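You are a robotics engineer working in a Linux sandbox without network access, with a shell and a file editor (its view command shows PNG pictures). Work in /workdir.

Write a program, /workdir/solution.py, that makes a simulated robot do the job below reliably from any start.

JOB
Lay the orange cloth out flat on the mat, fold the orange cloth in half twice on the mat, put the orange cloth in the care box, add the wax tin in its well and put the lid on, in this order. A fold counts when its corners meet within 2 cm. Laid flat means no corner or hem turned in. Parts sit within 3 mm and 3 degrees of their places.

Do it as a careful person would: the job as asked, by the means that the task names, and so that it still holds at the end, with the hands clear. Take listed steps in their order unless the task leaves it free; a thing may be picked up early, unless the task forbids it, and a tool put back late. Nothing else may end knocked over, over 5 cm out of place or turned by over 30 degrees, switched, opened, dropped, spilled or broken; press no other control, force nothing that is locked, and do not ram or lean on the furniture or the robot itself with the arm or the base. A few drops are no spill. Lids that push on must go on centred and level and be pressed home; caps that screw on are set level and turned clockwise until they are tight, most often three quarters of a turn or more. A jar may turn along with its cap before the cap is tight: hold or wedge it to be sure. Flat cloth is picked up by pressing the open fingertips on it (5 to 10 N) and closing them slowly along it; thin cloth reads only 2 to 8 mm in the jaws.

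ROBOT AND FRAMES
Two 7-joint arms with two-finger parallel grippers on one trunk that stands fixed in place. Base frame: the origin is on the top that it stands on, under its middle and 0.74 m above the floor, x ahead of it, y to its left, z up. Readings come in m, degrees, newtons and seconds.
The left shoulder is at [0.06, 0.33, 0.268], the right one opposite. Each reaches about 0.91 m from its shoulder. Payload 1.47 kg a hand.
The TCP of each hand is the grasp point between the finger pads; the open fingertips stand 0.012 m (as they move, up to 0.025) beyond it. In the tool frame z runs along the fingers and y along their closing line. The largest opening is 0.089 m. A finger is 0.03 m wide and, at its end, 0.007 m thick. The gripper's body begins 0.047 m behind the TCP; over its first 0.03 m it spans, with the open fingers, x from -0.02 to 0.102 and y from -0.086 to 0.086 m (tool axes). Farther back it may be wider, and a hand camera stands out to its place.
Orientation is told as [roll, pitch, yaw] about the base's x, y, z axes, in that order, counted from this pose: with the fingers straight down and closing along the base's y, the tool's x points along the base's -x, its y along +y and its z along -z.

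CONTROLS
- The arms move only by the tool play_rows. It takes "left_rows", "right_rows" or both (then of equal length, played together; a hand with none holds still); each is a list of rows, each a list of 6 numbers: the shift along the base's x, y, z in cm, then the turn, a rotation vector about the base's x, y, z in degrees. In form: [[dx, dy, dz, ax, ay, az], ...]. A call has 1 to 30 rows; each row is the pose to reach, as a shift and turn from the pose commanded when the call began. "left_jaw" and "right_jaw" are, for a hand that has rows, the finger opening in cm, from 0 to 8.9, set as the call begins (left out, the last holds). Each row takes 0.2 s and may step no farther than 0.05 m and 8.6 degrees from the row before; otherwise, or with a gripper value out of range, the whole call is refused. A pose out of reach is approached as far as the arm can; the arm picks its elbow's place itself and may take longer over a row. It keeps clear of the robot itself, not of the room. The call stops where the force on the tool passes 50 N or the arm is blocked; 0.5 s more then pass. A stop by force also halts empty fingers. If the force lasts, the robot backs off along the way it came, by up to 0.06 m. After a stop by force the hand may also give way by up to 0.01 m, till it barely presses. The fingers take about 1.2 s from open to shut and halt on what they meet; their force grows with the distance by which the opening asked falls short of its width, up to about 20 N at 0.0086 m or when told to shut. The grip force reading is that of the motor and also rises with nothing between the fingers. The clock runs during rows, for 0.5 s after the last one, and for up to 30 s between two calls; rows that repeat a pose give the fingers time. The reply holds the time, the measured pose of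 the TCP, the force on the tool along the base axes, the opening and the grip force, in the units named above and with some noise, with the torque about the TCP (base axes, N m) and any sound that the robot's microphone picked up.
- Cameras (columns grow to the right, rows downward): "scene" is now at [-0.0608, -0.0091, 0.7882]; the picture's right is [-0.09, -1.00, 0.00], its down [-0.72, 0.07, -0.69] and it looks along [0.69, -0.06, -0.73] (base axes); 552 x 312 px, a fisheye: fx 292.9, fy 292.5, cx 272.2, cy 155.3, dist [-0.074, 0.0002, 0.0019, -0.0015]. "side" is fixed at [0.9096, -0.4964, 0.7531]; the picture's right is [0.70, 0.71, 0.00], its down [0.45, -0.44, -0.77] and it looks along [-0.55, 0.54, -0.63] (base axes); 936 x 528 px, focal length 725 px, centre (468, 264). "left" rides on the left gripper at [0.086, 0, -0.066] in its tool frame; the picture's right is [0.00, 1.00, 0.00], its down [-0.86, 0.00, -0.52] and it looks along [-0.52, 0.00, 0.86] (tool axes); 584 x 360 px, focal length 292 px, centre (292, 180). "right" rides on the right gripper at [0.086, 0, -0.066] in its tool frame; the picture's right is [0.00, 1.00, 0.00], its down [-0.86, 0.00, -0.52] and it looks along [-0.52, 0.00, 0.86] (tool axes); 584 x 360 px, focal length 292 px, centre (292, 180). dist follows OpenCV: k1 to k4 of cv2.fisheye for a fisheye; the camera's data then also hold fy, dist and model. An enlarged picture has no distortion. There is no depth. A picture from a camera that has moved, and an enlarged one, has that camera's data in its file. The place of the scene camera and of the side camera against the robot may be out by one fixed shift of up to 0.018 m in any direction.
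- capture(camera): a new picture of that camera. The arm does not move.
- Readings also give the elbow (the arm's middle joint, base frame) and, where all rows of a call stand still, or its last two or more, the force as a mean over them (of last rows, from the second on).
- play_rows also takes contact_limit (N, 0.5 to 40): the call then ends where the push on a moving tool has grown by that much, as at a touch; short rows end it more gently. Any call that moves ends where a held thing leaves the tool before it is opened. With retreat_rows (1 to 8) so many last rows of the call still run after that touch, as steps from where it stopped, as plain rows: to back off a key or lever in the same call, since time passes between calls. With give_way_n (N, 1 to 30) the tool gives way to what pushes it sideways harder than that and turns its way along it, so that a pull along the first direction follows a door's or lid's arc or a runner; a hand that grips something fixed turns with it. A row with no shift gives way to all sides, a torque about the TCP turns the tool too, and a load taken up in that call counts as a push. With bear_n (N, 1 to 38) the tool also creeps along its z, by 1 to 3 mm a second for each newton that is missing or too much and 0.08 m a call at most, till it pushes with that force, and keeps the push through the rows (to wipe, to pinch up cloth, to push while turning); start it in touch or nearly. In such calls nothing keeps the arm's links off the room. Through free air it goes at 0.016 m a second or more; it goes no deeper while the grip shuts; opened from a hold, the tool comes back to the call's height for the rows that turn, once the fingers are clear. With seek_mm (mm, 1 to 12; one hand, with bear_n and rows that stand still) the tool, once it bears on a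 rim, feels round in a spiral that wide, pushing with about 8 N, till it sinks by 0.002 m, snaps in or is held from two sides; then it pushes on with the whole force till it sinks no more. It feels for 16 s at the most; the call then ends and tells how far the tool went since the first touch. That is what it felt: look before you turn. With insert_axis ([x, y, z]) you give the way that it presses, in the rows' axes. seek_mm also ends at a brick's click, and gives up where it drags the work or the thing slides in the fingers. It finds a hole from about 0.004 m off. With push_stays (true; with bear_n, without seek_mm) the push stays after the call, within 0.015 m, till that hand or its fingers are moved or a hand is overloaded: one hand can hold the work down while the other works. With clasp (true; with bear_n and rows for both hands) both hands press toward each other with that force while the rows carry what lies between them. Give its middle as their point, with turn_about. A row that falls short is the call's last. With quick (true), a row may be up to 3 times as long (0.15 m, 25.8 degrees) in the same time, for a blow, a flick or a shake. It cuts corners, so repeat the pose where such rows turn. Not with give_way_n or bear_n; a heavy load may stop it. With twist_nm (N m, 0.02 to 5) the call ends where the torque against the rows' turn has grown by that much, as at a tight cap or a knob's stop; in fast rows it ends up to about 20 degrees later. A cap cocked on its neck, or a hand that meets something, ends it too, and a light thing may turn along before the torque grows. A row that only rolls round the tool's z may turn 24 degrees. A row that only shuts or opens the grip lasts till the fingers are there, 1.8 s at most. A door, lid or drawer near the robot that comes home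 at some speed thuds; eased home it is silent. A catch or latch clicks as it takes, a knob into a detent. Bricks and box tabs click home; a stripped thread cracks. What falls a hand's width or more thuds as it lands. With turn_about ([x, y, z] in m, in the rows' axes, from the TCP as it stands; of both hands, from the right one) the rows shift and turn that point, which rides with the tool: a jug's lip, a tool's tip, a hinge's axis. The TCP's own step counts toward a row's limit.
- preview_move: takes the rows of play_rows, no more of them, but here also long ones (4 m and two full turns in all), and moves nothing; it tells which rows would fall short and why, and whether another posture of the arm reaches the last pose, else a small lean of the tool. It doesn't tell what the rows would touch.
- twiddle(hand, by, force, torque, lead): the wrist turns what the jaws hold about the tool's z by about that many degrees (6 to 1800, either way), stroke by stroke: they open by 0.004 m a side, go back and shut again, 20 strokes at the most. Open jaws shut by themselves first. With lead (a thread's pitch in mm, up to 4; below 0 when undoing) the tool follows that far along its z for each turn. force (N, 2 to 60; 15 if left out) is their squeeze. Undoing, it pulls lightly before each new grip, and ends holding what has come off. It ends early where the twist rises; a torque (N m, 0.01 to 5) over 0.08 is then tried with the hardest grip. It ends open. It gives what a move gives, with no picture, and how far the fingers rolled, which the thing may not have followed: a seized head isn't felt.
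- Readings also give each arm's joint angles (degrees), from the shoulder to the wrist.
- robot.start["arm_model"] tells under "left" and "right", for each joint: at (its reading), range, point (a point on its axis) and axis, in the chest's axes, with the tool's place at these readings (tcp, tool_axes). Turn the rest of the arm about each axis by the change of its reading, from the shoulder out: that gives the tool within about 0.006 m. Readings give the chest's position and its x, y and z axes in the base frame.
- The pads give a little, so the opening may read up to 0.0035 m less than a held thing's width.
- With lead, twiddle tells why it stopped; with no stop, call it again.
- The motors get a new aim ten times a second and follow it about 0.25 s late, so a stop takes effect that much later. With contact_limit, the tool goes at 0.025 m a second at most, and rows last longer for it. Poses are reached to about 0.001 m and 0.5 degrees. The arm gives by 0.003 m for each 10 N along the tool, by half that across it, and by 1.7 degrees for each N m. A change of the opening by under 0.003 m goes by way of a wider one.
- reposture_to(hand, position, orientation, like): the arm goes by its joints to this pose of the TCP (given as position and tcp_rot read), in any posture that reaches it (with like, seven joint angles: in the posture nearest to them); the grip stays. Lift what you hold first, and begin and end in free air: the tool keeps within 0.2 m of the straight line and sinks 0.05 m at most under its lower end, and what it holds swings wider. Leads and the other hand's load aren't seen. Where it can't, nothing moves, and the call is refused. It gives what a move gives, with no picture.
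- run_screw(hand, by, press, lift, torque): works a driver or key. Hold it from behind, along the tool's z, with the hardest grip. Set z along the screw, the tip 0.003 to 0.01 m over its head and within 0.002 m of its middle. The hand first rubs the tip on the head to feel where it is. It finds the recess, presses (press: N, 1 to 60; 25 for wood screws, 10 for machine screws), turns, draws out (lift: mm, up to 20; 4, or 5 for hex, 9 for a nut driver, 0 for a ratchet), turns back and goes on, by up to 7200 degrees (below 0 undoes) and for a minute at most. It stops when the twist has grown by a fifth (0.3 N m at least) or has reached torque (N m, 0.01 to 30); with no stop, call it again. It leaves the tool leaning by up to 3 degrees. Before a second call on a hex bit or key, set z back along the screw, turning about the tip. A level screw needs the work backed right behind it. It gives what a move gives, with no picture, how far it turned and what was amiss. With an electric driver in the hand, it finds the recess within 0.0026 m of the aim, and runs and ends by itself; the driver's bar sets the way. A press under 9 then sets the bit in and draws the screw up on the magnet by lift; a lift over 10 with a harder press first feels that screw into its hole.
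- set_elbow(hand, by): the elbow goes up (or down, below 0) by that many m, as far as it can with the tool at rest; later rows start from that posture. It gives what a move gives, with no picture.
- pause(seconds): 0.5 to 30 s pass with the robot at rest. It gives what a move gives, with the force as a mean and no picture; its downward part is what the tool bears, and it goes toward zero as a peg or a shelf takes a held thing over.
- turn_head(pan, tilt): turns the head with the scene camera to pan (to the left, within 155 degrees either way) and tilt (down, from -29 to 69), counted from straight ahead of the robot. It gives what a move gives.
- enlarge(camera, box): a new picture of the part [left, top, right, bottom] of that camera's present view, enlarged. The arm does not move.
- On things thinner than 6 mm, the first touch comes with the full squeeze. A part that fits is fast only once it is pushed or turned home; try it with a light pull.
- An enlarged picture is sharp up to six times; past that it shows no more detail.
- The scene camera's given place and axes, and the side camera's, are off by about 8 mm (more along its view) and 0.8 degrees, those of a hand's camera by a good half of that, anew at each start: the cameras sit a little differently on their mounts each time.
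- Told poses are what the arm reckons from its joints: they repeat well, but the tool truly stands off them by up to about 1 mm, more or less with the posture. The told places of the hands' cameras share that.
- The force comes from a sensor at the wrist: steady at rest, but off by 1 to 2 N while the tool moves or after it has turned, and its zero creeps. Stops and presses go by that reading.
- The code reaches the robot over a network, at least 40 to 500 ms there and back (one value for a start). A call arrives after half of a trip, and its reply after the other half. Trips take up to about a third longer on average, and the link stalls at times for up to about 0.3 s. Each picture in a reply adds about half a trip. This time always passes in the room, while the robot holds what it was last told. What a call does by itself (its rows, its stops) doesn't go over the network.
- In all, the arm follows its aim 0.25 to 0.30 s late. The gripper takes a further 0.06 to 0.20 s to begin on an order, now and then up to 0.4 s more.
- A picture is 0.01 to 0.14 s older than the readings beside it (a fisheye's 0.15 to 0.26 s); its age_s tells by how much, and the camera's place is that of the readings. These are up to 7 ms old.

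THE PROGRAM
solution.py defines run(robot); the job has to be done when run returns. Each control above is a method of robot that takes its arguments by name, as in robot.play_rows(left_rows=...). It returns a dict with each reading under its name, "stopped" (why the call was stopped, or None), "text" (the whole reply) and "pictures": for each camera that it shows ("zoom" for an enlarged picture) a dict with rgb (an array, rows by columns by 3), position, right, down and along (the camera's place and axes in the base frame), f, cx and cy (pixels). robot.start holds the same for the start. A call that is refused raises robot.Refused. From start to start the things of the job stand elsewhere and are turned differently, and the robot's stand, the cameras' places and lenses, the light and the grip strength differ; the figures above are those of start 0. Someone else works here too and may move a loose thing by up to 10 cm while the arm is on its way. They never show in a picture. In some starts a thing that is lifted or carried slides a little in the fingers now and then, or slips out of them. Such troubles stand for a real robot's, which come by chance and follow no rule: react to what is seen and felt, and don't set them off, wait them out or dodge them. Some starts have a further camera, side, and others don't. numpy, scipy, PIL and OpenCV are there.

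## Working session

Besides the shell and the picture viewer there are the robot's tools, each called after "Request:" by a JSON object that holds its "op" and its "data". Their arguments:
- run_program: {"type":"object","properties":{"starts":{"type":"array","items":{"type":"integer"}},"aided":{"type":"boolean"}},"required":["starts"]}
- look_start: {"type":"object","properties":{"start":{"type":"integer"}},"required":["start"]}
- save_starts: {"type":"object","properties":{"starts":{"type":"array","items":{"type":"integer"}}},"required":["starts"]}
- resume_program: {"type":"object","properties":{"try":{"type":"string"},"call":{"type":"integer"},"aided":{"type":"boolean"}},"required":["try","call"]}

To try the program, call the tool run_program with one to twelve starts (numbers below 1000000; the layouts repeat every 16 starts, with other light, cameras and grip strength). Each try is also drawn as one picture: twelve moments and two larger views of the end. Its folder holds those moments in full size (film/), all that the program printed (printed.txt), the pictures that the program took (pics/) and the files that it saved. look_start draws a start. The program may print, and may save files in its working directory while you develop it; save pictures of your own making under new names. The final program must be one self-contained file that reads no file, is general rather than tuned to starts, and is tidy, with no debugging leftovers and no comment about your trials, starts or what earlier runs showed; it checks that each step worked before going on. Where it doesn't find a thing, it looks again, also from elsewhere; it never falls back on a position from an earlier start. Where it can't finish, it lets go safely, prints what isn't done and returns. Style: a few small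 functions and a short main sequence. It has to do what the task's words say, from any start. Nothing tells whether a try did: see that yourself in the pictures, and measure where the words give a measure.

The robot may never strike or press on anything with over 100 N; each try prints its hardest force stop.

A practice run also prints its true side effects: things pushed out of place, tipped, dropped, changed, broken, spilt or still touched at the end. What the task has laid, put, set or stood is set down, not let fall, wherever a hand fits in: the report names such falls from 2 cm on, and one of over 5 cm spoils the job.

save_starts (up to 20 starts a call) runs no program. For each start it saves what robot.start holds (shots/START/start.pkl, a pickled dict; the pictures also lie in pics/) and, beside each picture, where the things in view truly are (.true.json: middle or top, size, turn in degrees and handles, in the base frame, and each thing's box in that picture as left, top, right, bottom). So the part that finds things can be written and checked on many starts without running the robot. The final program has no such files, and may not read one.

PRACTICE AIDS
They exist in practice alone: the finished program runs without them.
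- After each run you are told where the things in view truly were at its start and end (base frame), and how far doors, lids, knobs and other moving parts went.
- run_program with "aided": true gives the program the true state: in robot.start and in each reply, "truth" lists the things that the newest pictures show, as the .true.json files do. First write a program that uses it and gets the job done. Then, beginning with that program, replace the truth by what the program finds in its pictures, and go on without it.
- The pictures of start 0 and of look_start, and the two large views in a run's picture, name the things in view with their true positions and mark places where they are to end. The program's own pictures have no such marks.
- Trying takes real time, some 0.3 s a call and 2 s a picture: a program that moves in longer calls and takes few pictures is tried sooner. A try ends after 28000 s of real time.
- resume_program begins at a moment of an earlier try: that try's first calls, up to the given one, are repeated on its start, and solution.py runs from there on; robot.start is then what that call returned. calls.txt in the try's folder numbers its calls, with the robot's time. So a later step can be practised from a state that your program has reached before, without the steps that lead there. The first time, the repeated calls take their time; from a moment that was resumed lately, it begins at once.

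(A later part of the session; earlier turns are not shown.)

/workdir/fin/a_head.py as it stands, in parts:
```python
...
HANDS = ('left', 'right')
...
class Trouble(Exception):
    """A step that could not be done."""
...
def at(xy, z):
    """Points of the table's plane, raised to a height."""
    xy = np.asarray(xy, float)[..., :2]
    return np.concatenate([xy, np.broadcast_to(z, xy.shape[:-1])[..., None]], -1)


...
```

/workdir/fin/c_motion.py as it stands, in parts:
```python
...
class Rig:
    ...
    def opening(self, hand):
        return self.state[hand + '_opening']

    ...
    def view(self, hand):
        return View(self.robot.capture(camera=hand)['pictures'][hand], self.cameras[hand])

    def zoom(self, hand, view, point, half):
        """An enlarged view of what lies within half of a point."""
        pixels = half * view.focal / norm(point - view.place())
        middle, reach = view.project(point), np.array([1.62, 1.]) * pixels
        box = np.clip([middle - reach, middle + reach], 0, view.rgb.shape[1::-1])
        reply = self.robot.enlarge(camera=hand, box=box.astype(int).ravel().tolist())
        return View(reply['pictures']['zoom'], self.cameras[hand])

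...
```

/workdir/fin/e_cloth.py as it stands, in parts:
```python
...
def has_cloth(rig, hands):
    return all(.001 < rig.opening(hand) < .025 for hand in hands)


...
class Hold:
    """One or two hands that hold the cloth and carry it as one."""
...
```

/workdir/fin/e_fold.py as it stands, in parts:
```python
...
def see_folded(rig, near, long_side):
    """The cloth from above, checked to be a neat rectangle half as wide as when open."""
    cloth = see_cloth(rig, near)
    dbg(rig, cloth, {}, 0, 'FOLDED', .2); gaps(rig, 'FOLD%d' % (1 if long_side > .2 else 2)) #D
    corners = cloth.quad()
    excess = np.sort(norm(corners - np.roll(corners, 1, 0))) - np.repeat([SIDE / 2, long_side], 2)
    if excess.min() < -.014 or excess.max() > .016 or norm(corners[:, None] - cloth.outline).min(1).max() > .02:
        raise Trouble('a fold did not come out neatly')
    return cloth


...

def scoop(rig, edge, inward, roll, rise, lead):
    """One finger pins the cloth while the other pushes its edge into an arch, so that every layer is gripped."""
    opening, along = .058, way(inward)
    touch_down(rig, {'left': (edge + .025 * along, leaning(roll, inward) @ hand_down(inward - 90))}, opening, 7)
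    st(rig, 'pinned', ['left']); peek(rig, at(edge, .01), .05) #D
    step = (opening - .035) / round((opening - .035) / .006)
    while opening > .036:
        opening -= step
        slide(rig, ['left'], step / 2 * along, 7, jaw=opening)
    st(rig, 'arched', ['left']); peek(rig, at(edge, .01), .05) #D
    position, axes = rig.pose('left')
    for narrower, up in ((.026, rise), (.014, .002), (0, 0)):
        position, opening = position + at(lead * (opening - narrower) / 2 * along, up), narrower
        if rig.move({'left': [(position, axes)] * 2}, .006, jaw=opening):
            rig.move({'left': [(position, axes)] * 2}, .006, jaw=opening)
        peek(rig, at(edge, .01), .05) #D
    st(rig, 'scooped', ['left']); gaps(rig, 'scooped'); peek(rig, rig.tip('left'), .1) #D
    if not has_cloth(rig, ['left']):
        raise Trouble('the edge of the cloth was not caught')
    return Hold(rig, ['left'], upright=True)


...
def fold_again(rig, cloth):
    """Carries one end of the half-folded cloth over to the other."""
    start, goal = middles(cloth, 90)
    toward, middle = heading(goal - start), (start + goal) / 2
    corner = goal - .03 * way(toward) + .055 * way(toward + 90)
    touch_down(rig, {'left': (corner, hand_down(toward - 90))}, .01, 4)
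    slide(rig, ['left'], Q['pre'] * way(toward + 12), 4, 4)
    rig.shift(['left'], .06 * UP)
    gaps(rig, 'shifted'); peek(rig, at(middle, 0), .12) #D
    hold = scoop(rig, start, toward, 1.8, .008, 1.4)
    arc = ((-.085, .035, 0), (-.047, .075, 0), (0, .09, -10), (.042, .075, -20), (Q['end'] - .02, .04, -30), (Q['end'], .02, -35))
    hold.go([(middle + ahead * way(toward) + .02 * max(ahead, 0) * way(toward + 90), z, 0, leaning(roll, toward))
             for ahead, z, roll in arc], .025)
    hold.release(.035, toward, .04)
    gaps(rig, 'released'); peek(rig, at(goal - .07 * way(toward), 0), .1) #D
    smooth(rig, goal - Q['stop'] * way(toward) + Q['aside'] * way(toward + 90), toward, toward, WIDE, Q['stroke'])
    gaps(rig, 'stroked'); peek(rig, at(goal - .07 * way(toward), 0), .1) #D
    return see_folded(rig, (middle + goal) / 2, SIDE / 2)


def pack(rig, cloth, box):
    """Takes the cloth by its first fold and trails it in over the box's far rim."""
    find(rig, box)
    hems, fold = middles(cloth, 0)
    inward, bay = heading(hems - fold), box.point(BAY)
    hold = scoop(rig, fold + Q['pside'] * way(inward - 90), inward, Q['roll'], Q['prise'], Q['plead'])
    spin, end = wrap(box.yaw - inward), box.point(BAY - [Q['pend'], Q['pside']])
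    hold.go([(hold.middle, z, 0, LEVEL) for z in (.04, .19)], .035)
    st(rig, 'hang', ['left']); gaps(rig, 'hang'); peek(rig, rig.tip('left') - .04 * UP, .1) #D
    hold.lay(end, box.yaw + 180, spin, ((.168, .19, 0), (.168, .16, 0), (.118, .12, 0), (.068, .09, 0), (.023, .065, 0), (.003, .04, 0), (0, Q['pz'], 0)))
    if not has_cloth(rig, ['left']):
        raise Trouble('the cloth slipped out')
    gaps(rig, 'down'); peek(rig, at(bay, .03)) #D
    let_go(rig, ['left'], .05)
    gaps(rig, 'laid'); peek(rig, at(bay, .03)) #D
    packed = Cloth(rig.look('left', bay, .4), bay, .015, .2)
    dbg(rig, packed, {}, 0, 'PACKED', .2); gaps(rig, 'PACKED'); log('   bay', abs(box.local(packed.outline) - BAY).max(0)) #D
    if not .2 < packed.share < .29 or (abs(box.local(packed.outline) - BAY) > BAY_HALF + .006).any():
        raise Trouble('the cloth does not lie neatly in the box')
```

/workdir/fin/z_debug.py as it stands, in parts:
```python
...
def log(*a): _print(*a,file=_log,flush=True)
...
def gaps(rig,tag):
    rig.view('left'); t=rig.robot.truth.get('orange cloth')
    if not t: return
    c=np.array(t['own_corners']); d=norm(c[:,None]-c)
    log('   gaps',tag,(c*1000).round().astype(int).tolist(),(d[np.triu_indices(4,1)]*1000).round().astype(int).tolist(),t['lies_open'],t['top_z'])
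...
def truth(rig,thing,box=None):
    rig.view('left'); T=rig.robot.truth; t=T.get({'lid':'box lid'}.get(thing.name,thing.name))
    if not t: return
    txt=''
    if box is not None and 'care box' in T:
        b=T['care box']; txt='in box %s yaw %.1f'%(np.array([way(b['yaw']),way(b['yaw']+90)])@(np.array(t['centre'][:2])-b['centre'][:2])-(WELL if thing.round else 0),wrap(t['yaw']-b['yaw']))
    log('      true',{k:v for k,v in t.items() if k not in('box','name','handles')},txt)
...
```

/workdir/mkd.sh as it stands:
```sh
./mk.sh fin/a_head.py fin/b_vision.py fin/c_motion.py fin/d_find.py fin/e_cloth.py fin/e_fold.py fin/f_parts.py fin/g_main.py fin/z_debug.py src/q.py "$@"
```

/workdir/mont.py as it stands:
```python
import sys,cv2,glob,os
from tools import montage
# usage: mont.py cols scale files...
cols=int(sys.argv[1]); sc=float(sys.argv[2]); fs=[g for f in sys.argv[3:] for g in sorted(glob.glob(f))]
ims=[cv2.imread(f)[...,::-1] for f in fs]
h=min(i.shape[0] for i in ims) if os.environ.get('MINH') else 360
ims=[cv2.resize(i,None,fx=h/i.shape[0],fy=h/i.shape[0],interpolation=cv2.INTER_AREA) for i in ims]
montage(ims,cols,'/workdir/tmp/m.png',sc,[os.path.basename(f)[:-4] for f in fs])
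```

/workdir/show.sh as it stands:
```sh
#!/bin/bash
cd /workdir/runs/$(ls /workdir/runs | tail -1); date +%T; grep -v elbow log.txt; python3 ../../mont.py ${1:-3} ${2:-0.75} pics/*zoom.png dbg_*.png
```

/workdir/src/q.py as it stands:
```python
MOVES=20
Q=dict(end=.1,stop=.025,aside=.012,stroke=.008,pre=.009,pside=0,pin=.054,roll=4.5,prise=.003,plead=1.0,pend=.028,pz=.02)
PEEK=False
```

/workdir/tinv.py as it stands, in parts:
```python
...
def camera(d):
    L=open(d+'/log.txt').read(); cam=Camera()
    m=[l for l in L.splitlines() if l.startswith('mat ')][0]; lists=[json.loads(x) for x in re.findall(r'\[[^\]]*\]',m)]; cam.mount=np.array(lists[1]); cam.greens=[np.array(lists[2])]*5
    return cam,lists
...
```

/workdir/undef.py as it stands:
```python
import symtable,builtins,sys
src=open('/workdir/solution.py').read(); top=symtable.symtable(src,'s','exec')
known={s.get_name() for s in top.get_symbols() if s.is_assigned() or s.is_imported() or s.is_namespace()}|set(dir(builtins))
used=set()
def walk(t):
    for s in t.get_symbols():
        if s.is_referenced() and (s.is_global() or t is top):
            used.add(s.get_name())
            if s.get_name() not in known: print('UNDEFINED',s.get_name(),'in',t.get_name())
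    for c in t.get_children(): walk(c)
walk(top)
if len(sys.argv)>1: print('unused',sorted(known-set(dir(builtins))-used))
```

Request:
{"op": "resume_program", "data": {"try": "057_start18", "call": 142, "aided": true}}

```text
start 18: the program ran to its end; ended at 376 s after 33 calls; force stops 0; side effects: none; picture: runs/059_start18/film.png
truly, at the start (base frame, m): orange cloth middle [0.18, -0.14, 0.021], its own corners [[0.123, -0.242, 0.001], [0.181, -0.156, 0.001], [0.136, -0.042, 0.001], [0.274, -0.172, 0.001]], 27% lying open; mat top [0.403, 0.064, 0.003], turned 45.0 degrees; care box top [0.681, 0.245, 0.005], turned 45.0 degrees; wax tin middle [0.237, 0.33, 0.016], turned 64.0 degrees; box lid middle [0.488, 0.581, 0.02], turned 144.0 degrees; oil flask middle [0.57, 0.312, 0.018], turned 45.0 degrees; care box middle [0.66, 0.266, 0.028], turned 45.0 degrees
truly, at the end (base frame, m): orange cloth middle [0.678, 0.239, 0.01], its own corners [[0.778, 0.241, 0.006], [0.775, 0.239, 0.011], [0.777, 0.229, 0.008], [0.773, 0.231, 0.007]], 26% lying open; mat top [0.403, 0.064, 0.003], turned 45.0 degrees; care box top [0.681, 0.245, 0.005], turned 45.0 degrees; wax tin middle [0.237, 0.33, 0.016], turned 64.0 degrees; box lid middle [0.488, 0.581, 0.02], turned 144.0 degrees; care box middle [0.66, 0.266, 0.028], turned 45.0 degrees; oil flask middle [0.57, 0.312, 0.018], turned 45.0 degrees
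```

```bash
cd /workdir; ./show.sh 2 1.5 | cut -c1-200
```

```text
18:36:55
   gaps FOLD2 [[295, 211, 4], [290, 203, 12], [293, 208, 7], [297, 211, 6]] [12, 5, 3, 8, 12, 5] 0.28 0.021
   sight care box [('1.00', array([ 0.6594,  0.265 , 45.0312])), ('1.00', array([ 0.6594,  0.265 , 45.0316])), ('0.36', array([ 0.6083,  0.2138, 45.0153])), ('0.41', array([ 0.6881,  0.2937, 45.0488])
   found care box [-0.0006 -0.001   0.0312]
   pinned [0.4181 0.1378 0.0048] F[-0.2, 1.9, 5.8] o=0.0588 t 346.5 # 13
   arched [0.4075 0.1376 0.005 ] F[1.8, 1.6, 6.8] o=0.0336 t 352.4 # 17
   scooped [0.3924 0.1361 0.0131] F[2.3, -0.6, 10.8] o=0.0092 t 357.1 # 20
   gaps scooped [[295, 211, 4], [295, 204, 11], [293, 208, 7], [297, 211, 6]] [10, 5, 3, 6, 9, 5] 0.21 0.039
   hang [0.3881 0.1387 0.1838] F[-0.1, 0.0, -0.6] o=0.0080 t 359.8 # 22
   gaps hang [[382, 199, 66], [353, 197, 87], [374, 210, 85], [384, 206, 81]] [36, 23, 17, 25, 33, 11] 0.09 0.209
   gaps down [[778, 241, 6], [775, 238, 11], [777, 229, 8], [773, 231, 7]] [7, 12, 11, 10, 8, 5] 0.19 0.05
   gaps laid [[778, 241, 6], [775, 239, 11], [777, 229, 8], [773, 231, 7]] [6, 12, 11, 11, 9, 5] 0.26 0.024
#0 call 30 t 373 PACKED share 0.240
   own  [[0.778, 0.241, 0.006], [0.775, 0.239, 0.011], [0.777, 0.229, 0.008], [0.773, 0.231, 0.007]] 0.26 0.024
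   quad [0.1414 0.141  0.1442 0.1516] [0.0012 0.0011 0.0058 0.0032]
   gaps PACKED [[778, 241, 6], [775, 239, 11], [777, 229, 8], [773, 231, 7]] [6, 12, 11, 11, 9, 5] 0.26 0.024
   bay [0.083  0.0771]
```

View /workdir/tmp/m.png

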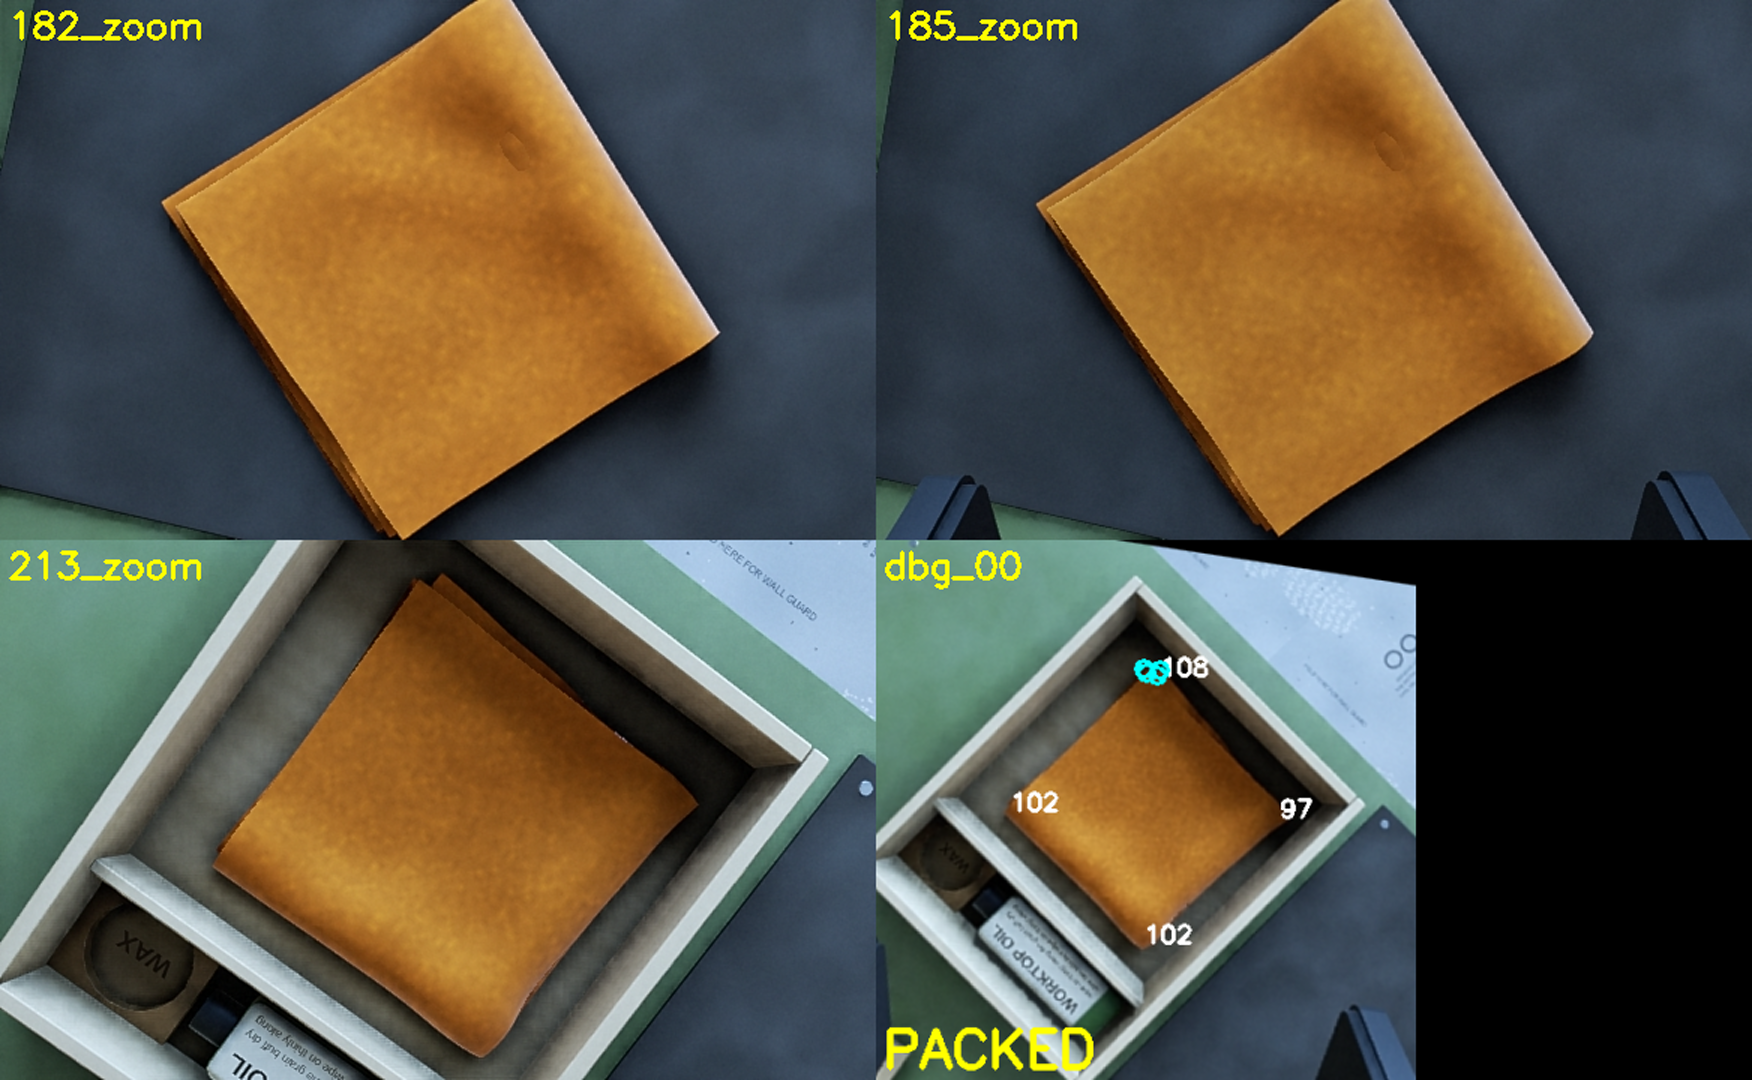

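```bash
cd /workdir; python3 - <<'P'
s=open('fin/e_fold.py').read()
s=s.replace("def scoop(rig, edge, inward, roll, rise, lead):","def scoop(rig, edge, inward, roll, rise, lead, thickness):")
s=s.replace("""    if not has_cloth(rig, ['left']):
        raise Trouble('the edge of the cloth was not caught')
    return Hold(rig, ['left'], upright=True)
""","""    if not thickness < rig.opening('left') < .025:
        raise Trouble('not every layer of the cloth was caught')
    return Hold(rig, ['left'], upright=True)
""")
s=s.replace("scoop(rig, start, toward, 1.8, .008, 1.4)","scoop(rig, start, toward, 1.8, .008, 1.4, .0032)")
s=s.replace("Q['prise'], Q['plead'])","Q['prise'], Q['plead'], .0066)")
s=s.replace("""gaps(rig, 'FOLD%d' % (1 if long_side > .2 else 2)) #D
""","""gaps(rig, 'FOLD%d' % (1 if long_side > .2 else 2)) #D
    for k in ((-.075, .075) if long_side > .2 else (0,)): keep(rig, cloth.view, cloth.middle + [0, k], 'FOLD%d' % (1 if long_side > .2 else 2)) #D
""")
s=s.replace("""    if not .2 < packed.share""","""    keep(rig, packed.view, bay, 'PACKED') #D
    if not .2 < packed.share""")
open('fin/e_fold.py','w').write(s)
open('fin/z_debug.py','a').write('''_K=[0]
def keep(rig,view,xy,tag):
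    hand=[h for h in HANDS if rig.cameras[h] is view.camera][0]
    z=rig.zoom(hand,view,at(xy,.01),.115); t=rig.robot.truth.get('orange cloth') or {}
    pic=lambda v:dict(rgb=v.rgb,f=v.focal,cx=v.middle[0],cy=v.middle[1],position=v.told_place,right=v.told_axes[0],down=v.told_axes[1],along=v.told_axes[2])
    pickle.dump(dict(tag=tag,xy=xy,zoom=pic(z),view=pic(view),mount=view.camera.mount,greens=view.camera.greens,truth=t),open('keep_%02d.pkl'%_K[0],'wb')); _K[0]+=1
''')
P
sed -i 's/MOVES=20/MOVES=24/' src/q.py; ./mkd.sh; python3 undef.py
```

```text
18:37:42
```

Request:
{"op": "run_program", "data": {"starts": [32,35,36,37,38,39,41,42,43,44,45,47], "aided": true}}

```text
start 32: the program ran to its end; ended at 509 s after 271 calls; force stops 0; side effects: none; picture: runs/060_start32/film.png
truly, at the start (base frame, m): orange cloth middle [0.223, -0.203, 0.02], its own corners [[0.155, -0.285, 0.001], [0.232, -0.215, 0.001], [0.22, -0.117, 0.001], [0.168, -0.154, 0.034]], 22% lying open; mat top [0.403, 0.064, 0.003], turned 45.0 degrees; care box top [0.681, 0.245, 0.005], turned 45.0 degrees; wax tin middle [0.056, -0.077, 0.016], turned 25.0 degrees; box lid middle [0.394, 0.484, 0.02], turned -58.0 degrees; oil flask middle [0.57, 0.312, 0.018], turned 45.0 degrees; care box middle [0.66, 0.266, 0.028], turned 45.0 degrees
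truly, at the end (base frame, m): orange cloth middle [0.678, 0.239, 0.01], its own corners [[0.781, 0.233, 0.012], [0.775, 0.236, 0.01], [0.777, 0.245, 0.006], [0.771, 0.25, 0.014]], 27% lying open; mat top [0.403, 0.064, 0.003], turned 45.0 degrees; care box top [0.68, 0.243, 0.005], turned 46.0 degrees; wax tin middle [0.637, 0.378, 0.021], turned -13.0 degrees; box lid middle [0.659, 0.263, 0.07], turned 46.0 degrees; oil flask middle [0.565, 0.307, 0.018], turned 45.0 degrees

start 35: the program ran to its end; ended at 682 s after 358 calls; force stops 0; side effects: none; picture: runs/060_start35/film.png
truly, at the start (base frame, m): orange cloth middle [0.226, -0.206, 0.02], its own corners [[0.228, -0.321, 0.001], [0.264, -0.239, 0.001], [0.175, -0.099, 0.001], [0.162, -0.204, 0.034]], 23% lying open; mat top [0.403, 0.064, 0.003], turned 45.0 degrees; care box top [0.681, 0.245, 0.005], turned 45.0 degrees; wax tin middle [0.102, -0.055, 0.016], turned -109.0 degrees; box lid middle [0.399, 0.476, 0.02], turned 73.0 degrees; oil flask middle [0.57, 0.312, 0.018], turned 45.0 degrees; care box middle [0.66, 0.266, 0.028], turned 45.0 degrees
truly, at the end (base frame, m): orange cloth middle [0.688, 0.251, 0.009], its own corners [[0.782, 0.259, 0.011], [0.777, 0.265, 0.013], [0.786, 0.261, 0.006], [0.787, 0.254, 0.007]], 27% lying open; mat top [0.403, 0.064, 0.003], turned 45.0 degrees; care box top [0.682, 0.245, 0.005], turned 45.0 degrees; wax tin middle [0.506, 0.207, 0.019], turned -149.0 degrees; box lid middle [0.662, 0.266, 0.07], turned 45.0 degrees; oil flask middle [0.571, 0.312, 0.018], turned 45.0 degrees

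start 36: the program ran to its end; ended at 1057 s after 492 calls; force stops 1, the hardest at 50 N; side effects: none; picture: runs/060_start36/film.png
truly, at the start (base frame, m): orange cloth middle [0.379, -0.179, 0.02], its own corners [[0.411, -0.291, 0.001], [0.414, -0.195, 0.004], [0.278, -0.149, 0.001], [0.458, -0.134, 0.001]], 28% lying open; mat top [0.29, 0.18, 0.003], turned 90.0 degrees; care box top [0.359, 0.505, 0.005], turned 90.0 degrees; wax tin middle [0.108, -0.1, 0.016], turned 55.0 degrees; box lid middle [-0.012, 0.545, 0.02], turned 16.0 degrees; care box middle [0.329, 0.505, 0.028], turned 90.0 degrees; oil flask middle [0.233, 0.474, 0.018], turned 90.0 degrees
truly, at the end (base frame, m): orange cloth middle [0.355, 0.507, 0.009], its own corners [[0.413, 0.584, 0.006], [0.417, 0.581, 0.009], [0.421, 0.585, 0.011], [0.403, 0.582, 0.021]], 27% lying open; mat top [0.29, 0.18, 0.003], turned 90.0 degrees; care box top [0.359, 0.505, 0.005], turned 90.0 degrees; wax tin middle [0.232, 0.572, 0.021], turned 107.0 degrees; box lid middle [0.328, 0.504, 0.07], turned 90.0 degrees; care box middle [0.329, 0.505, 0.028], turned 90.0 degrees; oil flask middle [0.232, 0.473, 0.018], turned 90.0 degrees

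start 37: the program ran to its end; ended at 2207 s after 1028 calls; force stops 1, the hardest at 50 N; side effects: none; picture: runs/060_start37/film.png
truly, at the start (base frame, m): orange cloth middle [0.236, -0.235, 0.024], its own corners [[0.205, -0.338, 0.001], [0.241, -0.246, 0.006], [0.192, -0.133, 0.001], [0.259, -0.289, 0.027]], 19% lying open; mat top [0.403, 0.064, 0.003], turned 45.0 degrees; care box top [0.681, 0.245, 0.005], turned 45.0 degrees; wax tin middle [0.091, -0.183, 0.016], turned 107.0 degrees; box lid middle [0.493, 0.57, 0.02], turned -161.0 degrees; oil flask middle [0.57, 0.312, 0.018], turned 45.0 degrees; care box middle [0.66, 0.266, 0.028], turned 45.0 degrees
truly, at the end (base frame, m): orange cloth middle [0.405, 0.063, 0.004], its own corners [[0.614, 0.065, 0.004], [0.406, -0.135, 0.018], [0.198, 0.062, 0.006], [0.4, 0.271, 0.004]], 100% lying open; mat top [0.403, 0.064, 0.003], turned 45.0 degrees; care box top [0.676, 0.242, 0.005], turned 44.0 degrees; wax tin middle [0.637, 0.378, 0.021], turned 80.0 degrees; box lid middle [0.359, 0.001, 0.024], turned 4.0 degrees; oil flask middle [0.563, 0.308, 0.018], turned 44.0 degrees

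start 38: the program ran to its end; ended at 1188 s after 583 calls; force stops 0; side effects: none; picture: runs/060_start38/film.png
truly, at the start (base frame, m): orange cloth middle [0.228, -0.233, 0.019], its own corners [[0.193, -0.342, 0.003], [0.236, -0.241, 0.001], [0.18, -0.147, 0.001], [0.177, -0.265, 0.046]], 23% lying open; mat top [0.403, 0.064, 0.003], turned 45.0 degrees; care box top [0.681, 0.245, 0.005], turned 45.0 degrees; wax tin middle [0.246, 0.36, 0.016], turned -136.0 degrees; box lid middle [0.442, 0.51, 0.02], turned -124.0 degrees
truly, at the end (base frame, m): orange cloth middle [0.444, 0.022, 0.008], its own corners [[0.421, -0.16, 0.01], [0.245, 0.016, 0.004], [0.452, 0.227, 0.004], [0.595, 0.05, 0.004]], 85% lying open; mat top [0.403, 0.064, 0.003], turned 45.0 degrees; care box top [0.681, 0.245, 0.005], turned 45.0 degrees; wax tin middle [0.64, 0.38, 0.021], turned 146.0 degrees; box lid middle [0.661, 0.265, 0.07], turned 45.0 degrees; oil flask middle [0.568, 0.31, 0.018], turned 45.0 degrees

start 39: the program ran to its end; ended at 829 s after 418 calls; force stops 0; side effects: none; picture: runs/060_start39/film.png
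truly, at the start (base frame, m): orange cloth middle [0.209, -0.176, 0.02], its own corners [[0.148, -0.266, 0.006], [0.24, -0.213, 0.002], [0.208, -0.081, 0.001], [0.164, -0.203, 0.064]], 23% lying open; mat top [0.403, 0.064, 0.003], turned 45.0 degrees; care box top [0.681, 0.245, 0.005], turned 45.0 degrees; wax tin middle [0.094, 0.063, 0.016], turned -118.0 degrees; box lid middle [0.473, 0.528, 0.02], turned -26.0 degrees; oil flask middle [0.57, 0.312, 0.018], turned 45.0 degrees; care box middle [0.66, 0.266, 0.028], turned 45.0 degrees
truly, at the end (base frame, m): orange cloth middle [0.691, 0.252, 0.009], its own corners [[0.788, 0.26, 0.006], [0.784, 0.26, 0.015], [0.793, 0.251, 0.015], [0.79, 0.252, 0.006]], 27% lying open; mat top [0.403, 0.064, 0.003], turned 45.0 degrees; care box top [0.682, 0.245, 0.005], turned 45.0 degrees; wax tin middle [0.64, 0.381, 0.021], turned -79.0 degrees; box lid middle [0.661, 0.264, 0.07], turned 45.0 degrees; oil flask middle [0.568, 0.31, 0.018], turned 45.0 degrees

start 41: the program ran to its end; ended at 1413 s after 716 calls; force stops 1, the hardest at 50 N; side effects: none; picture: runs/060_start41/film.png
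truly, at the start (base frame, m): orange cloth middle [0.372, -0.189, 0.017], its own corners [[0.357, -0.3, 0.001], [0.364, -0.204, 0.001], [0.281, -0.125, 0.001], [0.492, -0.16, 0.001]], 33% lying open; mat top [0.29, 0.18, 0.003], turned 90.0 degrees; care box top [0.359, 0.505, 0.005], turned 90.0 degrees; wax tin middle [0.153, -0.107, 0.016], turned -87.0 degrees; box lid middle [0.009, 0.589, 0.02], turned 49.0 degrees; care box middle [0.329, 0.505, 0.028], turned 90.0 degrees; oil flask middle [0.233, 0.474, 0.018], turned 90.0 degrees
truly, at the end (base frame, m): orange cloth middle [0.361, 0.503, 0.01], its own corners [[0.449, 0.561, 0.008], [0.422, 0.567, 0.009], [0.426, 0.565, 0.013], [0.434, 0.572, 0.006]], 28% lying open; mat top [0.29, 0.18, 0.003], turned 90.0 degrees; care box top [0.359, 0.505, 0.005], turned 90.0 degrees; wax tin middle [0.231, 0.573, 0.021], turned -16.0 degrees; box lid middle [0.09, 0.592, 0.052], turned 60.0 degrees; care box middle [0.329, 0.505, 0.028], turned 90.0 degrees; oil flask middle [0.233, 0.47, 0.018], turned 90.0 degrees

start 42: the program ran to its end; ended at 734 s after 376 calls; force stops 1, the hardest at 50 N; side effects: none; picture: runs/060_start42/film.png
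truly, at the start (base frame, m): orange cloth middle [0.314, -0.096, 0.02], its own corners [[0.33, -0.219, 0.001], [0.349, -0.124, 0.001], [0.231, -0.045, 0.001], [0.348, -0.014, 0.004]], 23% lying open; mat top [0.29, 0.18, 0.003], turned 90.0 degrees; care box top [0.359, 0.505, 0.005], turned 90.0 degrees; wax tin middle [0.139, -0.157, 0.016], turned -67.0 degrees; box lid middle [0.009, 0.579, 0.02], turned -139.0 degrees; care box middle [0.329, 0.505, 0.028], turned 90.0 degrees; oil flask middle [0.233, 0.474, 0.018], turned 90.0 degrees
truly, at the end (base frame, m): orange cloth middle [0.362, 0.516, 0.011], its own corners [[0.426, 0.587, 0.006], [0.418, 0.585, 0.012], [0.442, 0.582, 0.012], [0.424, 0.585, 0.008]], 27% lying open; mat top [0.29, 0.18, 0.003], turned 90.0 degrees; care box top [0.359, 0.505, 0.005], turned 90.0 degrees; wax tin middle [0.233, 0.573, 0.021], turned -17.0 degrees; box lid middle [0.33, 0.504, 0.07], turned 90.0 degrees; care box middle [0.329, 0.505, 0.028], turned 90.0 degrees; oil flask middle [0.233, 0.474, 0.018], turned 90.0 degrees

start 43: the program ran to its end; ended at 1386 s after 637 calls; force stops 4, the hardest at 50 N; side effects: none; picture: runs/060_start43/film.png
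truly, at the start (base frame, m): orange cloth middle [0.333, -0.186, 0.026], its own corners [[0.374, -0.289, 0.002], [0.373, -0.183, 0.004], [0.231, -0.134, 0.001], [0.391, -0.199, 0.042]], 17% lying open; mat top [0.29, 0.18, 0.003], turned 90.0 degrees; care box top [0.359, 0.505, 0.005], turned 90.0 degrees; wax tin middle [0.112, -0.176, 0.016], turned -125.0 degrees; box lid middle [0.016, 0.607, 0.02], turned -122.0 degrees; care box middle [0.329, 0.505, 0.028], turned 90.0 degrees; oil flask middle [0.233, 0.474, 0.018], turned 90.0 degrees
truly, at the end (base frame, m): orange cloth middle [0.43, 0.147, -0.013], its own corners [[0.522, 0.293, -0.088], [0.301, 0.288, 0.004], [0.3, -0.001, 0.004], [0.509, 0.005, -0.09]], 73% lying open; mat top [0.29, 0.18, 0.003], turned 90.0 degrees; care box top [0.36, 0.505, 0.005], turned 90.0 degrees; wax tin middle [0.234, 0.571, 0.021], turned -85.0 degrees; box lid middle [0.331, 0.505, 0.07], turned 90.0 degrees; care box middle [0.33, 0.505, 0.028], turned 90.0 degrees; oil flask middle [0.234, 0.473, 0.018], turned 90.0 degrees

start 44: the program ran to its end; ended at 750 s after 416 calls; force stops 2, the hardest at 50 N; side effects: none; picture: runs/060_start44/film.png
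truly, at the start (base frame, m): orange cloth middle [0.386, -0.185, 0.018], its own corners [[0.383, -0.314, 0.006], [0.408, -0.206, 0.001], [0.292, -0.121, 0.001], [0.496, -0.148, 0.001]], 31% lying open; mat top [0.29, 0.13, 0.003], turned 90.0 degrees; care box top [0.359, 0.455, 0.005], turned 90.0 degrees; wax tin middle [0.119, -0.134, 0.016], turned 64.0 degrees; box lid middle [-0.007, 0.561, 0.02], turned 158.0 degrees; care box middle [0.329, 0.455, 0.028], turned 90.0 degrees; oil flask middle [0.233, 0.424, 0.018], turned 90.0 degrees
truly, at the end (base frame, m): orange cloth middle [0.352, 0.475, 0.009], its own corners [[0.417, 0.55, 0.011], [0.416, 0.551, 0.009], [0.413, 0.553, 0.008], [0.4, 0.552, 0.011]], 27% lying open; mat top [0.29, 0.13, 0.003], turned 90.0 degrees; care box top [0.356, 0.461, 0.005], turned 91.0 degrees; wax tin middle [0.231, 0.525, 0.021], turned 132.0 degrees; box lid middle [0.326, 0.461, 0.07], turned 91.0 degrees; care box middle [0.327, 0.46, 0.028], turned 91.0 degrees; oil flask middle [0.231, 0.425, 0.018], turned 91.0 degrees

start 45: the program ran to its end; ended at 992 s after 458 calls; force stops 2, the hardest at 50 N; side effects: none; picture: runs/060_start45/film.png
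truly, at the start (base frame, m): orange cloth middle [0.349, -0.117, 0.021], its own corners [[0.431, -0.186, 0.001], [0.383, -0.111, 0.002], [0.252, -0.11, 0.001], [0.328, -0.057, 0.045]], 20% lying open; mat top [0.29, 0.18, 0.003], turned 90.0 degrees; care box top [0.358, 0.505, 0.005], turned 90.0 degrees; wax tin middle [0.055, -0.079, 0.016], turned 78.0 degrees; box lid middle [-0.011, 0.614, 0.02], turned 64.0 degrees; care box middle [0.329, 0.505, 0.028], turned 90.0 degrees; oil flask middle [0.232, 0.474, 0.018], turned 90.0 degrees
truly, at the end (base frame, m): orange cloth middle [0.365, 0.515, 0.009], its own corners [[0.431, 0.583, 0.017], [0.436, 0.58, 0.018], [0.44, 0.58, 0.009], [0.431, 0.587, 0.008]], 27% lying open; mat top [0.29, 0.18, 0.003], turned 90.0 degrees; care box top [0.358, 0.505, 0.005], turned 90.0 degrees; wax tin middle [0.232, 0.574, 0.021], turned 104.0 degrees; box lid middle [0.33, 0.504, 0.07], turned 90.0 degrees; care box middle [0.329, 0.505, 0.028], turned 90.0 degrees; oil flask middle [0.232, 0.473, 0.018], turned 90.0 degrees

start 47: the program ran to its end; ended at 1999 s after 939 calls; force stops 4, the hardest at 50 N; side effects: none; picture: runs/060_start47/film.png
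truly, at the start (base frame, m): orange cloth middle [0.378, -0.145, 0.019], its own corners [[0.41, -0.253, 0.001], [0.39, -0.157, 0.001], [0.279, -0.104, 0.001], [0.471, -0.097, 0.001]], 27% lying open; mat top [0.29, 0.18, 0.003], turned 90.0 degrees; care box top [0.358, 0.505, 0.005], turned 90.0 degrees; wax tin middle [0.102, -0.08, 0.016], turned -62.0 degrees; box lid middle [-0.004, 0.521, 0.02], turned -87.0 degrees; care box middle [0.329, 0.505, 0.028], turned 90.0 degrees; oil flask middle [0.232, 0.474, 0.018], turned 90.0 degrees
truly, at the end (base frame, m): orange cloth middle [0.366, 0.52, 0.01], its own corners [[0.438, 0.587, 0.01], [0.435, 0.589, 0.01], [0.434, 0.584, 0.02], [0.431, 0.592, 0.006]], 26% lying open; mat top [0.29, 0.18, 0.003], turned 90.0 degrees; care box top [0.359, 0.505, 0.005], turned 90.0 degrees; wax tin middle [0.231, 0.57, 0.021], turned -35.0 degrees; box lid middle [0.253, 0.115, 0.023], turned 49.0 degrees; care box middle [0.329, 0.505, 0.028], turned 90.0 degrees; oil flask middle [0.233, 0.471, 0.018], turned 90.0 degrees
```

```bash
cd /workdir; cat > summ.sh <<'P'
for d in $(ls -d runs/$1_* | sort -t t -k3 -n); do echo == $d; grep -E "^#|TROUBLE|FAILED|DONE" $d/log.txt | sed -E 's/^#[0-9]+ call [0-9]+ t [0-9]+ //; s/ share /:/; s/Traceback.*//' | cut -c1-110| tr '\n' '|'; echo; done
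P
chmod +x summ.sh; ./summ.sh 060
```

```text
== runs/060_start32
trail:0.196|trail:0.237|diagonal 0.9:0.425|side 2.1:0.417|hem 0.7:0.742|draw:0.703|FLAT:1.015|FOLDED:0.520|FOLDED:0.262|PACKED:0.254|DONE stow_cloth 396.1|DONE put_tin 462.3|DONE put_lid 503.0|
== runs/060_start35
trail:0.209|diagonal 1.2:0.335|side 1.6:0.310|hem 0.5:0.853|draw:0.682|FLAT:1.016|FOLDED:0.519|FOLDED:0.257|PACKED:0.238|DONE stow_cloth 386.8|TROUBLE put_tin 414.9 the wax tin did not stay in the hand|TROUBLE put_tin 487.5 the wax tin did not stay in the hand|TROUBLE put_tin 528.8 the wax tin was not caught|TROUBLE put_tin 549.4 the wax tin was not caught|TROUBLE put_tin 568.1 the wax tin was not caught|TROUBLE put_tin 585.7 the wax tin was not caught|TROUBLE put_tin 605.7 the wax tin was not caught|TROUBLE put_tin 625.6 the wax tin was not caught|FAILED put_tin eturn step(rig, *things)|    try: persist(rig, *step); log('DONE', step[1].__name__, rig.state['clock']) #D|DONE put_lid 674.5|
== runs/060_start36
trail:0.264|diagonal 1.2:0.302|side 2.4:0.397|side 1.5:0.551|hem 0.7:0.825|hem 1.5:0.655|draw:0.688|side 0.1:1.001|hem 0.5:0.891|draw:0.679|side 0.1:0.976|hem 0.1:0.878|draw:0.703|side 0.7:0.971|hem 0.7:0.879|draw:0.738|FLAT:1.015|FOLDED:0.514|FOLDED:0.266|PACKED:0.251|DONE stow_cloth 771.6|TROUBLE put_tin 824.4 the wax tin was not caught|DONE put_tin 893.1|TROUBLE put_lid 1001.2 the lid did not go on|DONE put_lid 1051.7|
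== runs/060_start37
trail:0.167|diagonal 1.1:0.249|side 1.8:0.392|trail:0.421|diagonal 0.7:0.285|side 2.4:0.470|hem 0.6:0.848|draw:0.705|FLAT:1.002|FOLDED:0.513|TROUBLE stow_cloth 424.4 not every layer of the cloth was caught|side 0.2:0.506|hem 0.3:0.885|draw:0.733|FLAT:1.019|FOLDED:0.517|TROUBLE stow_cloth 610.0 not every layer of the cloth was caught|side 0.7:0.514|hem 0.4:0.890|draw:0.729|FLAT:0.998|FOLDED:0.515|TROUBLE stow_cloth 799.2 not every layer of the cloth was caught|side 0.4:0.473|side 1.9:0.525|side 2.4:0.547|side 2.2:0.503|hem 0.5:0.742|hem 1.8:0.679|draw:0.730|TROUBLE stow_cloth 1056.9 the cloth did not come to lie flat|TROUBLE stow_cloth 1081.3 the cloth did not come to lie flat|TROUBLE stow_cloth 1100.4 the cloth did not come to lie flat|TROUBLE stow_cloth 1120.1 the cloth did not come to lie flat|TROUBLE stow_cloth 1138.8 the cloth did not come to lie flat|TROUBLE stow_cloth 1159.6 the cloth did not come to lie flat|TROUBLE stow_cloth 1179.6 the cloth did not come to lie flat|FAILED stow_cloth |    try: persist(rig, *step); log('DONE', step[1].__name__, rig.state['clock']) #D|DONE put_tin 1265.2|TROUBLE put_lid 1365.0 the lid did not go on|TROUBLE put_lid 1458.5 the lid was not found|TROUBLE put_lid 1552.6 the lid was not found|TROUBLE put_lid 1641.5 the lid was not found|TROUBLE put_lid 1730.4 the lid was not found|TROUBLE put_lid 1822.1 the lid was not found|TROUBLE put_lid 1919.3 the lid was not found|TROUBLE put_lid 2011.2 the lid was not found|TROUBLE put_lid 2102.6 the lid was not found|TROUBLE put_lid 2193.3 the lid was not found|FAILED put_lid |    try: persist(rig, *step); log('DONE', step[1].__name__, rig.state['clock']) #D|
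== runs/060_start38
trail:0.216|diagonal 1.3:0.240|side 1.9:0.404|hem 2.0:0.897|draw:0.708|FLAT:1.027|FOLDED:0.517|TROUBLE stow_cloth 289.8 not every layer of the cloth was caught|side 0.9:0.490|side 1.6:0.484|trail:0.338|diagonal 0.4:0.481|side 0.9:0.425|side 1.8:0.375|trail:0.273|diagonal 0.5:0.372|side 1.1:0.454|hem 1.8:0.654|hem 2.0:0.765|hem 0.1:0.664|hem 1.6:0.719|draw:0.712|hem 0.4:0.959|hem 1.2:0.714|draw:0.694|side 0.3:0.956|TROUBLE stow_cloth 918.4 the cloth did not come to lie flat|TROUBLE stow_cloth 939.5 the cloth did not come to lie flat|TROUBLE stow_cloth 957.3 the cloth did not come to lie flat|TROUBLE stow_cloth 975.0 the cloth did not come to lie flat|TROUBLE stow_cloth 993.5 the cloth did not come to lie flat|TROUBLE stow_cloth 1012.6 the cloth did not come to lie flat|TROUBLE stow_cloth 1032.2 the cloth did not come to lie flat|TROUBLE stow_cloth 1050.6 the cloth did not come to lie flat|TROUBLE stow_cloth 1067.7 the cloth did not come to lie flat|FAILED stow_cloth |    try: persist(rig, *step); log('DONE', step[1].__name__, rig.state['clock']) #D|TROUBLE put_tin 1093.0 the wax tin was not caught|DONE put_tin 1134.7|DONE put_lid 1180.7|
== runs/060_start39
trail:0.204|trail:0.182|diagonal 1.4:0.254|side 2.8:0.326|side 1.5:0.355|side 1.9:0.471|hem 2.0:0.674|hem 0.4:0.737|draw:0.703|FLAT:1.023|FOLDED:0.520|TROUBLE stow_cloth 441.9 not every layer of the cloth was caught|side 0.7:0.473|side 0.7:0.452|hem 1.6:0.834|hem 0.3:0.672|draw:0.719|FLAT:1.026|FOLDED:0.520|FOLDED:0.261|PACKED:0.243|DONE stow_cloth 744.4|DONE put_tin 782.2|DONE put_lid 822.3|
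== runs/060_start41
trail:0.302|diagonal 0.5:0.313|side 3.1:0.312|hem 0.7:0.715|draw:0.708|side 0.1:0.998|hem 1.9:0.875|draw:0.681|FLAT:1.001|FOLDED:0.516|FOLDED:0.265|PACKED:0.252|DONE stow_cloth 465.0|TROUBLE put_tin 510.4 the wax tin was not caught|DONE put_tin 556.5|TROUBLE put_lid 580.3 the lid did not stay in the hand|TROUBLE put_lid 664.8 the lid was not found|TROUBLE put_lid 756.4 the lid was not found|TROUBLE put_lid 847.6 the lid was not found|TROUBLE put_lid 940.0 the lid was not found|TROUBLE put_lid 1032.7 the lid was not found|TROUBLE put_lid 1125.6 the lid was not found|TROUBLE put_lid 1220.2 the lid was not found|TROUBLE put_lid 1314.5 the lid was not found|TROUBLE put_lid 1400.4 the lid was not found|FAILED put_lid |    try: persist(rig, *step); log('DONE', step[1].__name__, rig.state['clock']) #D|
== runs/060_start42
trail:0.213|diagonal 1.1:0.345|diagonal 1.0:0.338|side 2.7:0.350|trail:0.392|TROUBLE stow_cloth 227.8 the right hand did not get to its place stopped in row 9 (right hand): the held thing|trail:0.214|diagonal 0.4:0.441|side 0.9:0.456|hem 0.7:0.797|draw:0.677|side -0.1:0.935|hem 0.3:0.888|draw:0.671|FLAT:1.022|FOLDED:0.516|FOLDED:0.262|PACKED:0.243|DONE stow_cloth 629.1|DONE put_tin 691.1|DONE put_lid 729.5|
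== runs/060_start43
trail:0.135|diagonal 1.0:0.316|trail:0.394|diagonal 0.8:0.366|side 2.9:0.412|hem 0.3:0.820|hem 0.6:0.703|draw:0.748|FLAT:1.021|FOLDED:0.525|TROUBLE stow_cloth 436.9 not every layer of the cloth was caught|side 0.3:0.484|side 2.1:0.507|side 2.2:0.437|hem 0.2:0.695|side 0.1:0.584|hem 0.4:0.887|draw:0.678|draw:1.005|FLAT:0.999|FOLDED:0.520|FOLDED:0.275|TROUBLE stow_cloth 836.2 a fold did not come out neatly|trail:0.276|side 1.3:0.376|side 2.2:0.404|side 1.6:0.471|side 1.3:0.553|hem 0.7:0.798|TROUBLE stow_cloth 1085.0 the cloth did not come to lie flat|TROUBLE stow_cloth 1112.0 the cloth did not come to lie flat|TROUBLE stow_cloth 1132.0 the cloth did not come to lie flat|TROUBLE stow_cloth 1151.7 the cloth did not come to lie flat|TROUBLE stow_cloth 1174.2 the cloth did not come to lie flat|TROUBLE stow_cloth 1194.9 the cloth did not come to lie flat|TROUBLE stow_cloth 1216.3 the cloth did not come to lie flat|TROUBLE stow_cloth 1235.4 the cloth did not come to lie flat|FAILED stow_cloth |    try: persist(rig, *step); log('DONE', step[1].__name__, rig.state['clock']) #D|DONE put_tin 1325.6|DONE put_lid 1380.9|
== runs/060_start44
trail:0.289|trail:0.354|diagonal 0.8:0.409|side 0.9:0.532|hem 0.8:0.775|hem 0.5:0.686|draw:0.719|hem 0.3:0.977|draw:0.711|FLAT:1.019|FOLDED:0.518|FOLDED:0.261|PACKED:0.244|DONE stow_cloth 494.5|TROUBLE put_tin 512.5 the wax tin was not caught|TROUBLE put_tin 569.9 the wax tin did not stay in the hand|DONE put_tin 610.7|TROUBLE put_lid 701.7 the lid did not go on|DONE put_lid 745.8|
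== runs/060_start45
trail:0.182|trail:0.344|diagonal 0.6:0.499|side 1.2:0.466|trail:0.514|diagonal 0.8:0.427|side 0.9:0.448|side 1.9:0.466|side 2.0:0.505|hem 1.2:0.780|draw:0.661|side 0.0:0.949|hem 0.1:0.879|side 0.8:0.575|hem 1.4:0.838|hem 0.6:0.614|draw:0.739|FLAT:1.008|FOLDED:0.515|FOLDED:0.262|PACKED:0.241|DONE stow_cloth 832.1|DONE put_tin 910.4|TROUBLE put_lid 933.8 the lid did not stay in the hand|DONE put_lid 986.8|
== runs/060_start47
trail:0.266|diagonal 1.4:0.298|trail:0.376|diagonal 0.5:0.314|side 3.1:0.458|hem 0.7:0.835|hem 0.9:0.622|draw:0.641|draw:0.997|FLAT:0.991|FOLDED:0.518|TROUBLE stow_cloth 399.7 a fold did not come out neatly|side 0.2:0.519|hem 0.5:0.885|draw:0.709|draw:0.972|side -0.0:0.974|hem 0.8:0.862|hem 0.0:0.665|draw:0.684|side 0.4:0.952|hem 0.5:0.872|hem 0.7:0.657|draw:0.727|FLAT:0.997|FOLDED:0.520|FOLDED:0.263|PACKED:0.243|DONE stow_cloth 948.1|DONE put_tin 1020.1|TROUBLE put_lid 1125.6 the lid did not go on|TROUBLE put_lid 1212.4 the lid was not found|TROUBLE put_lid 1305.8 the lid was not found|TROUBLE put_lid 1405.1 the lid was not found|TROUBLE put_lid 1504.1 the lid was not found|TROUBLE put_lid 1598.3 the lid was not found|TROUBLE put_lid 1697.0 the lid was not found|TROUBLE put_lid 1790.9 the lid was not found|TROUBLE put_lid 1891.4 the lid was not found|TROUBLE put_lid 1985.8 the lid was not found|FAILED put_lid |    try: persist(rig, *step); log('DONE', step[1].__name__, rig.state['clock']) #D|
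```

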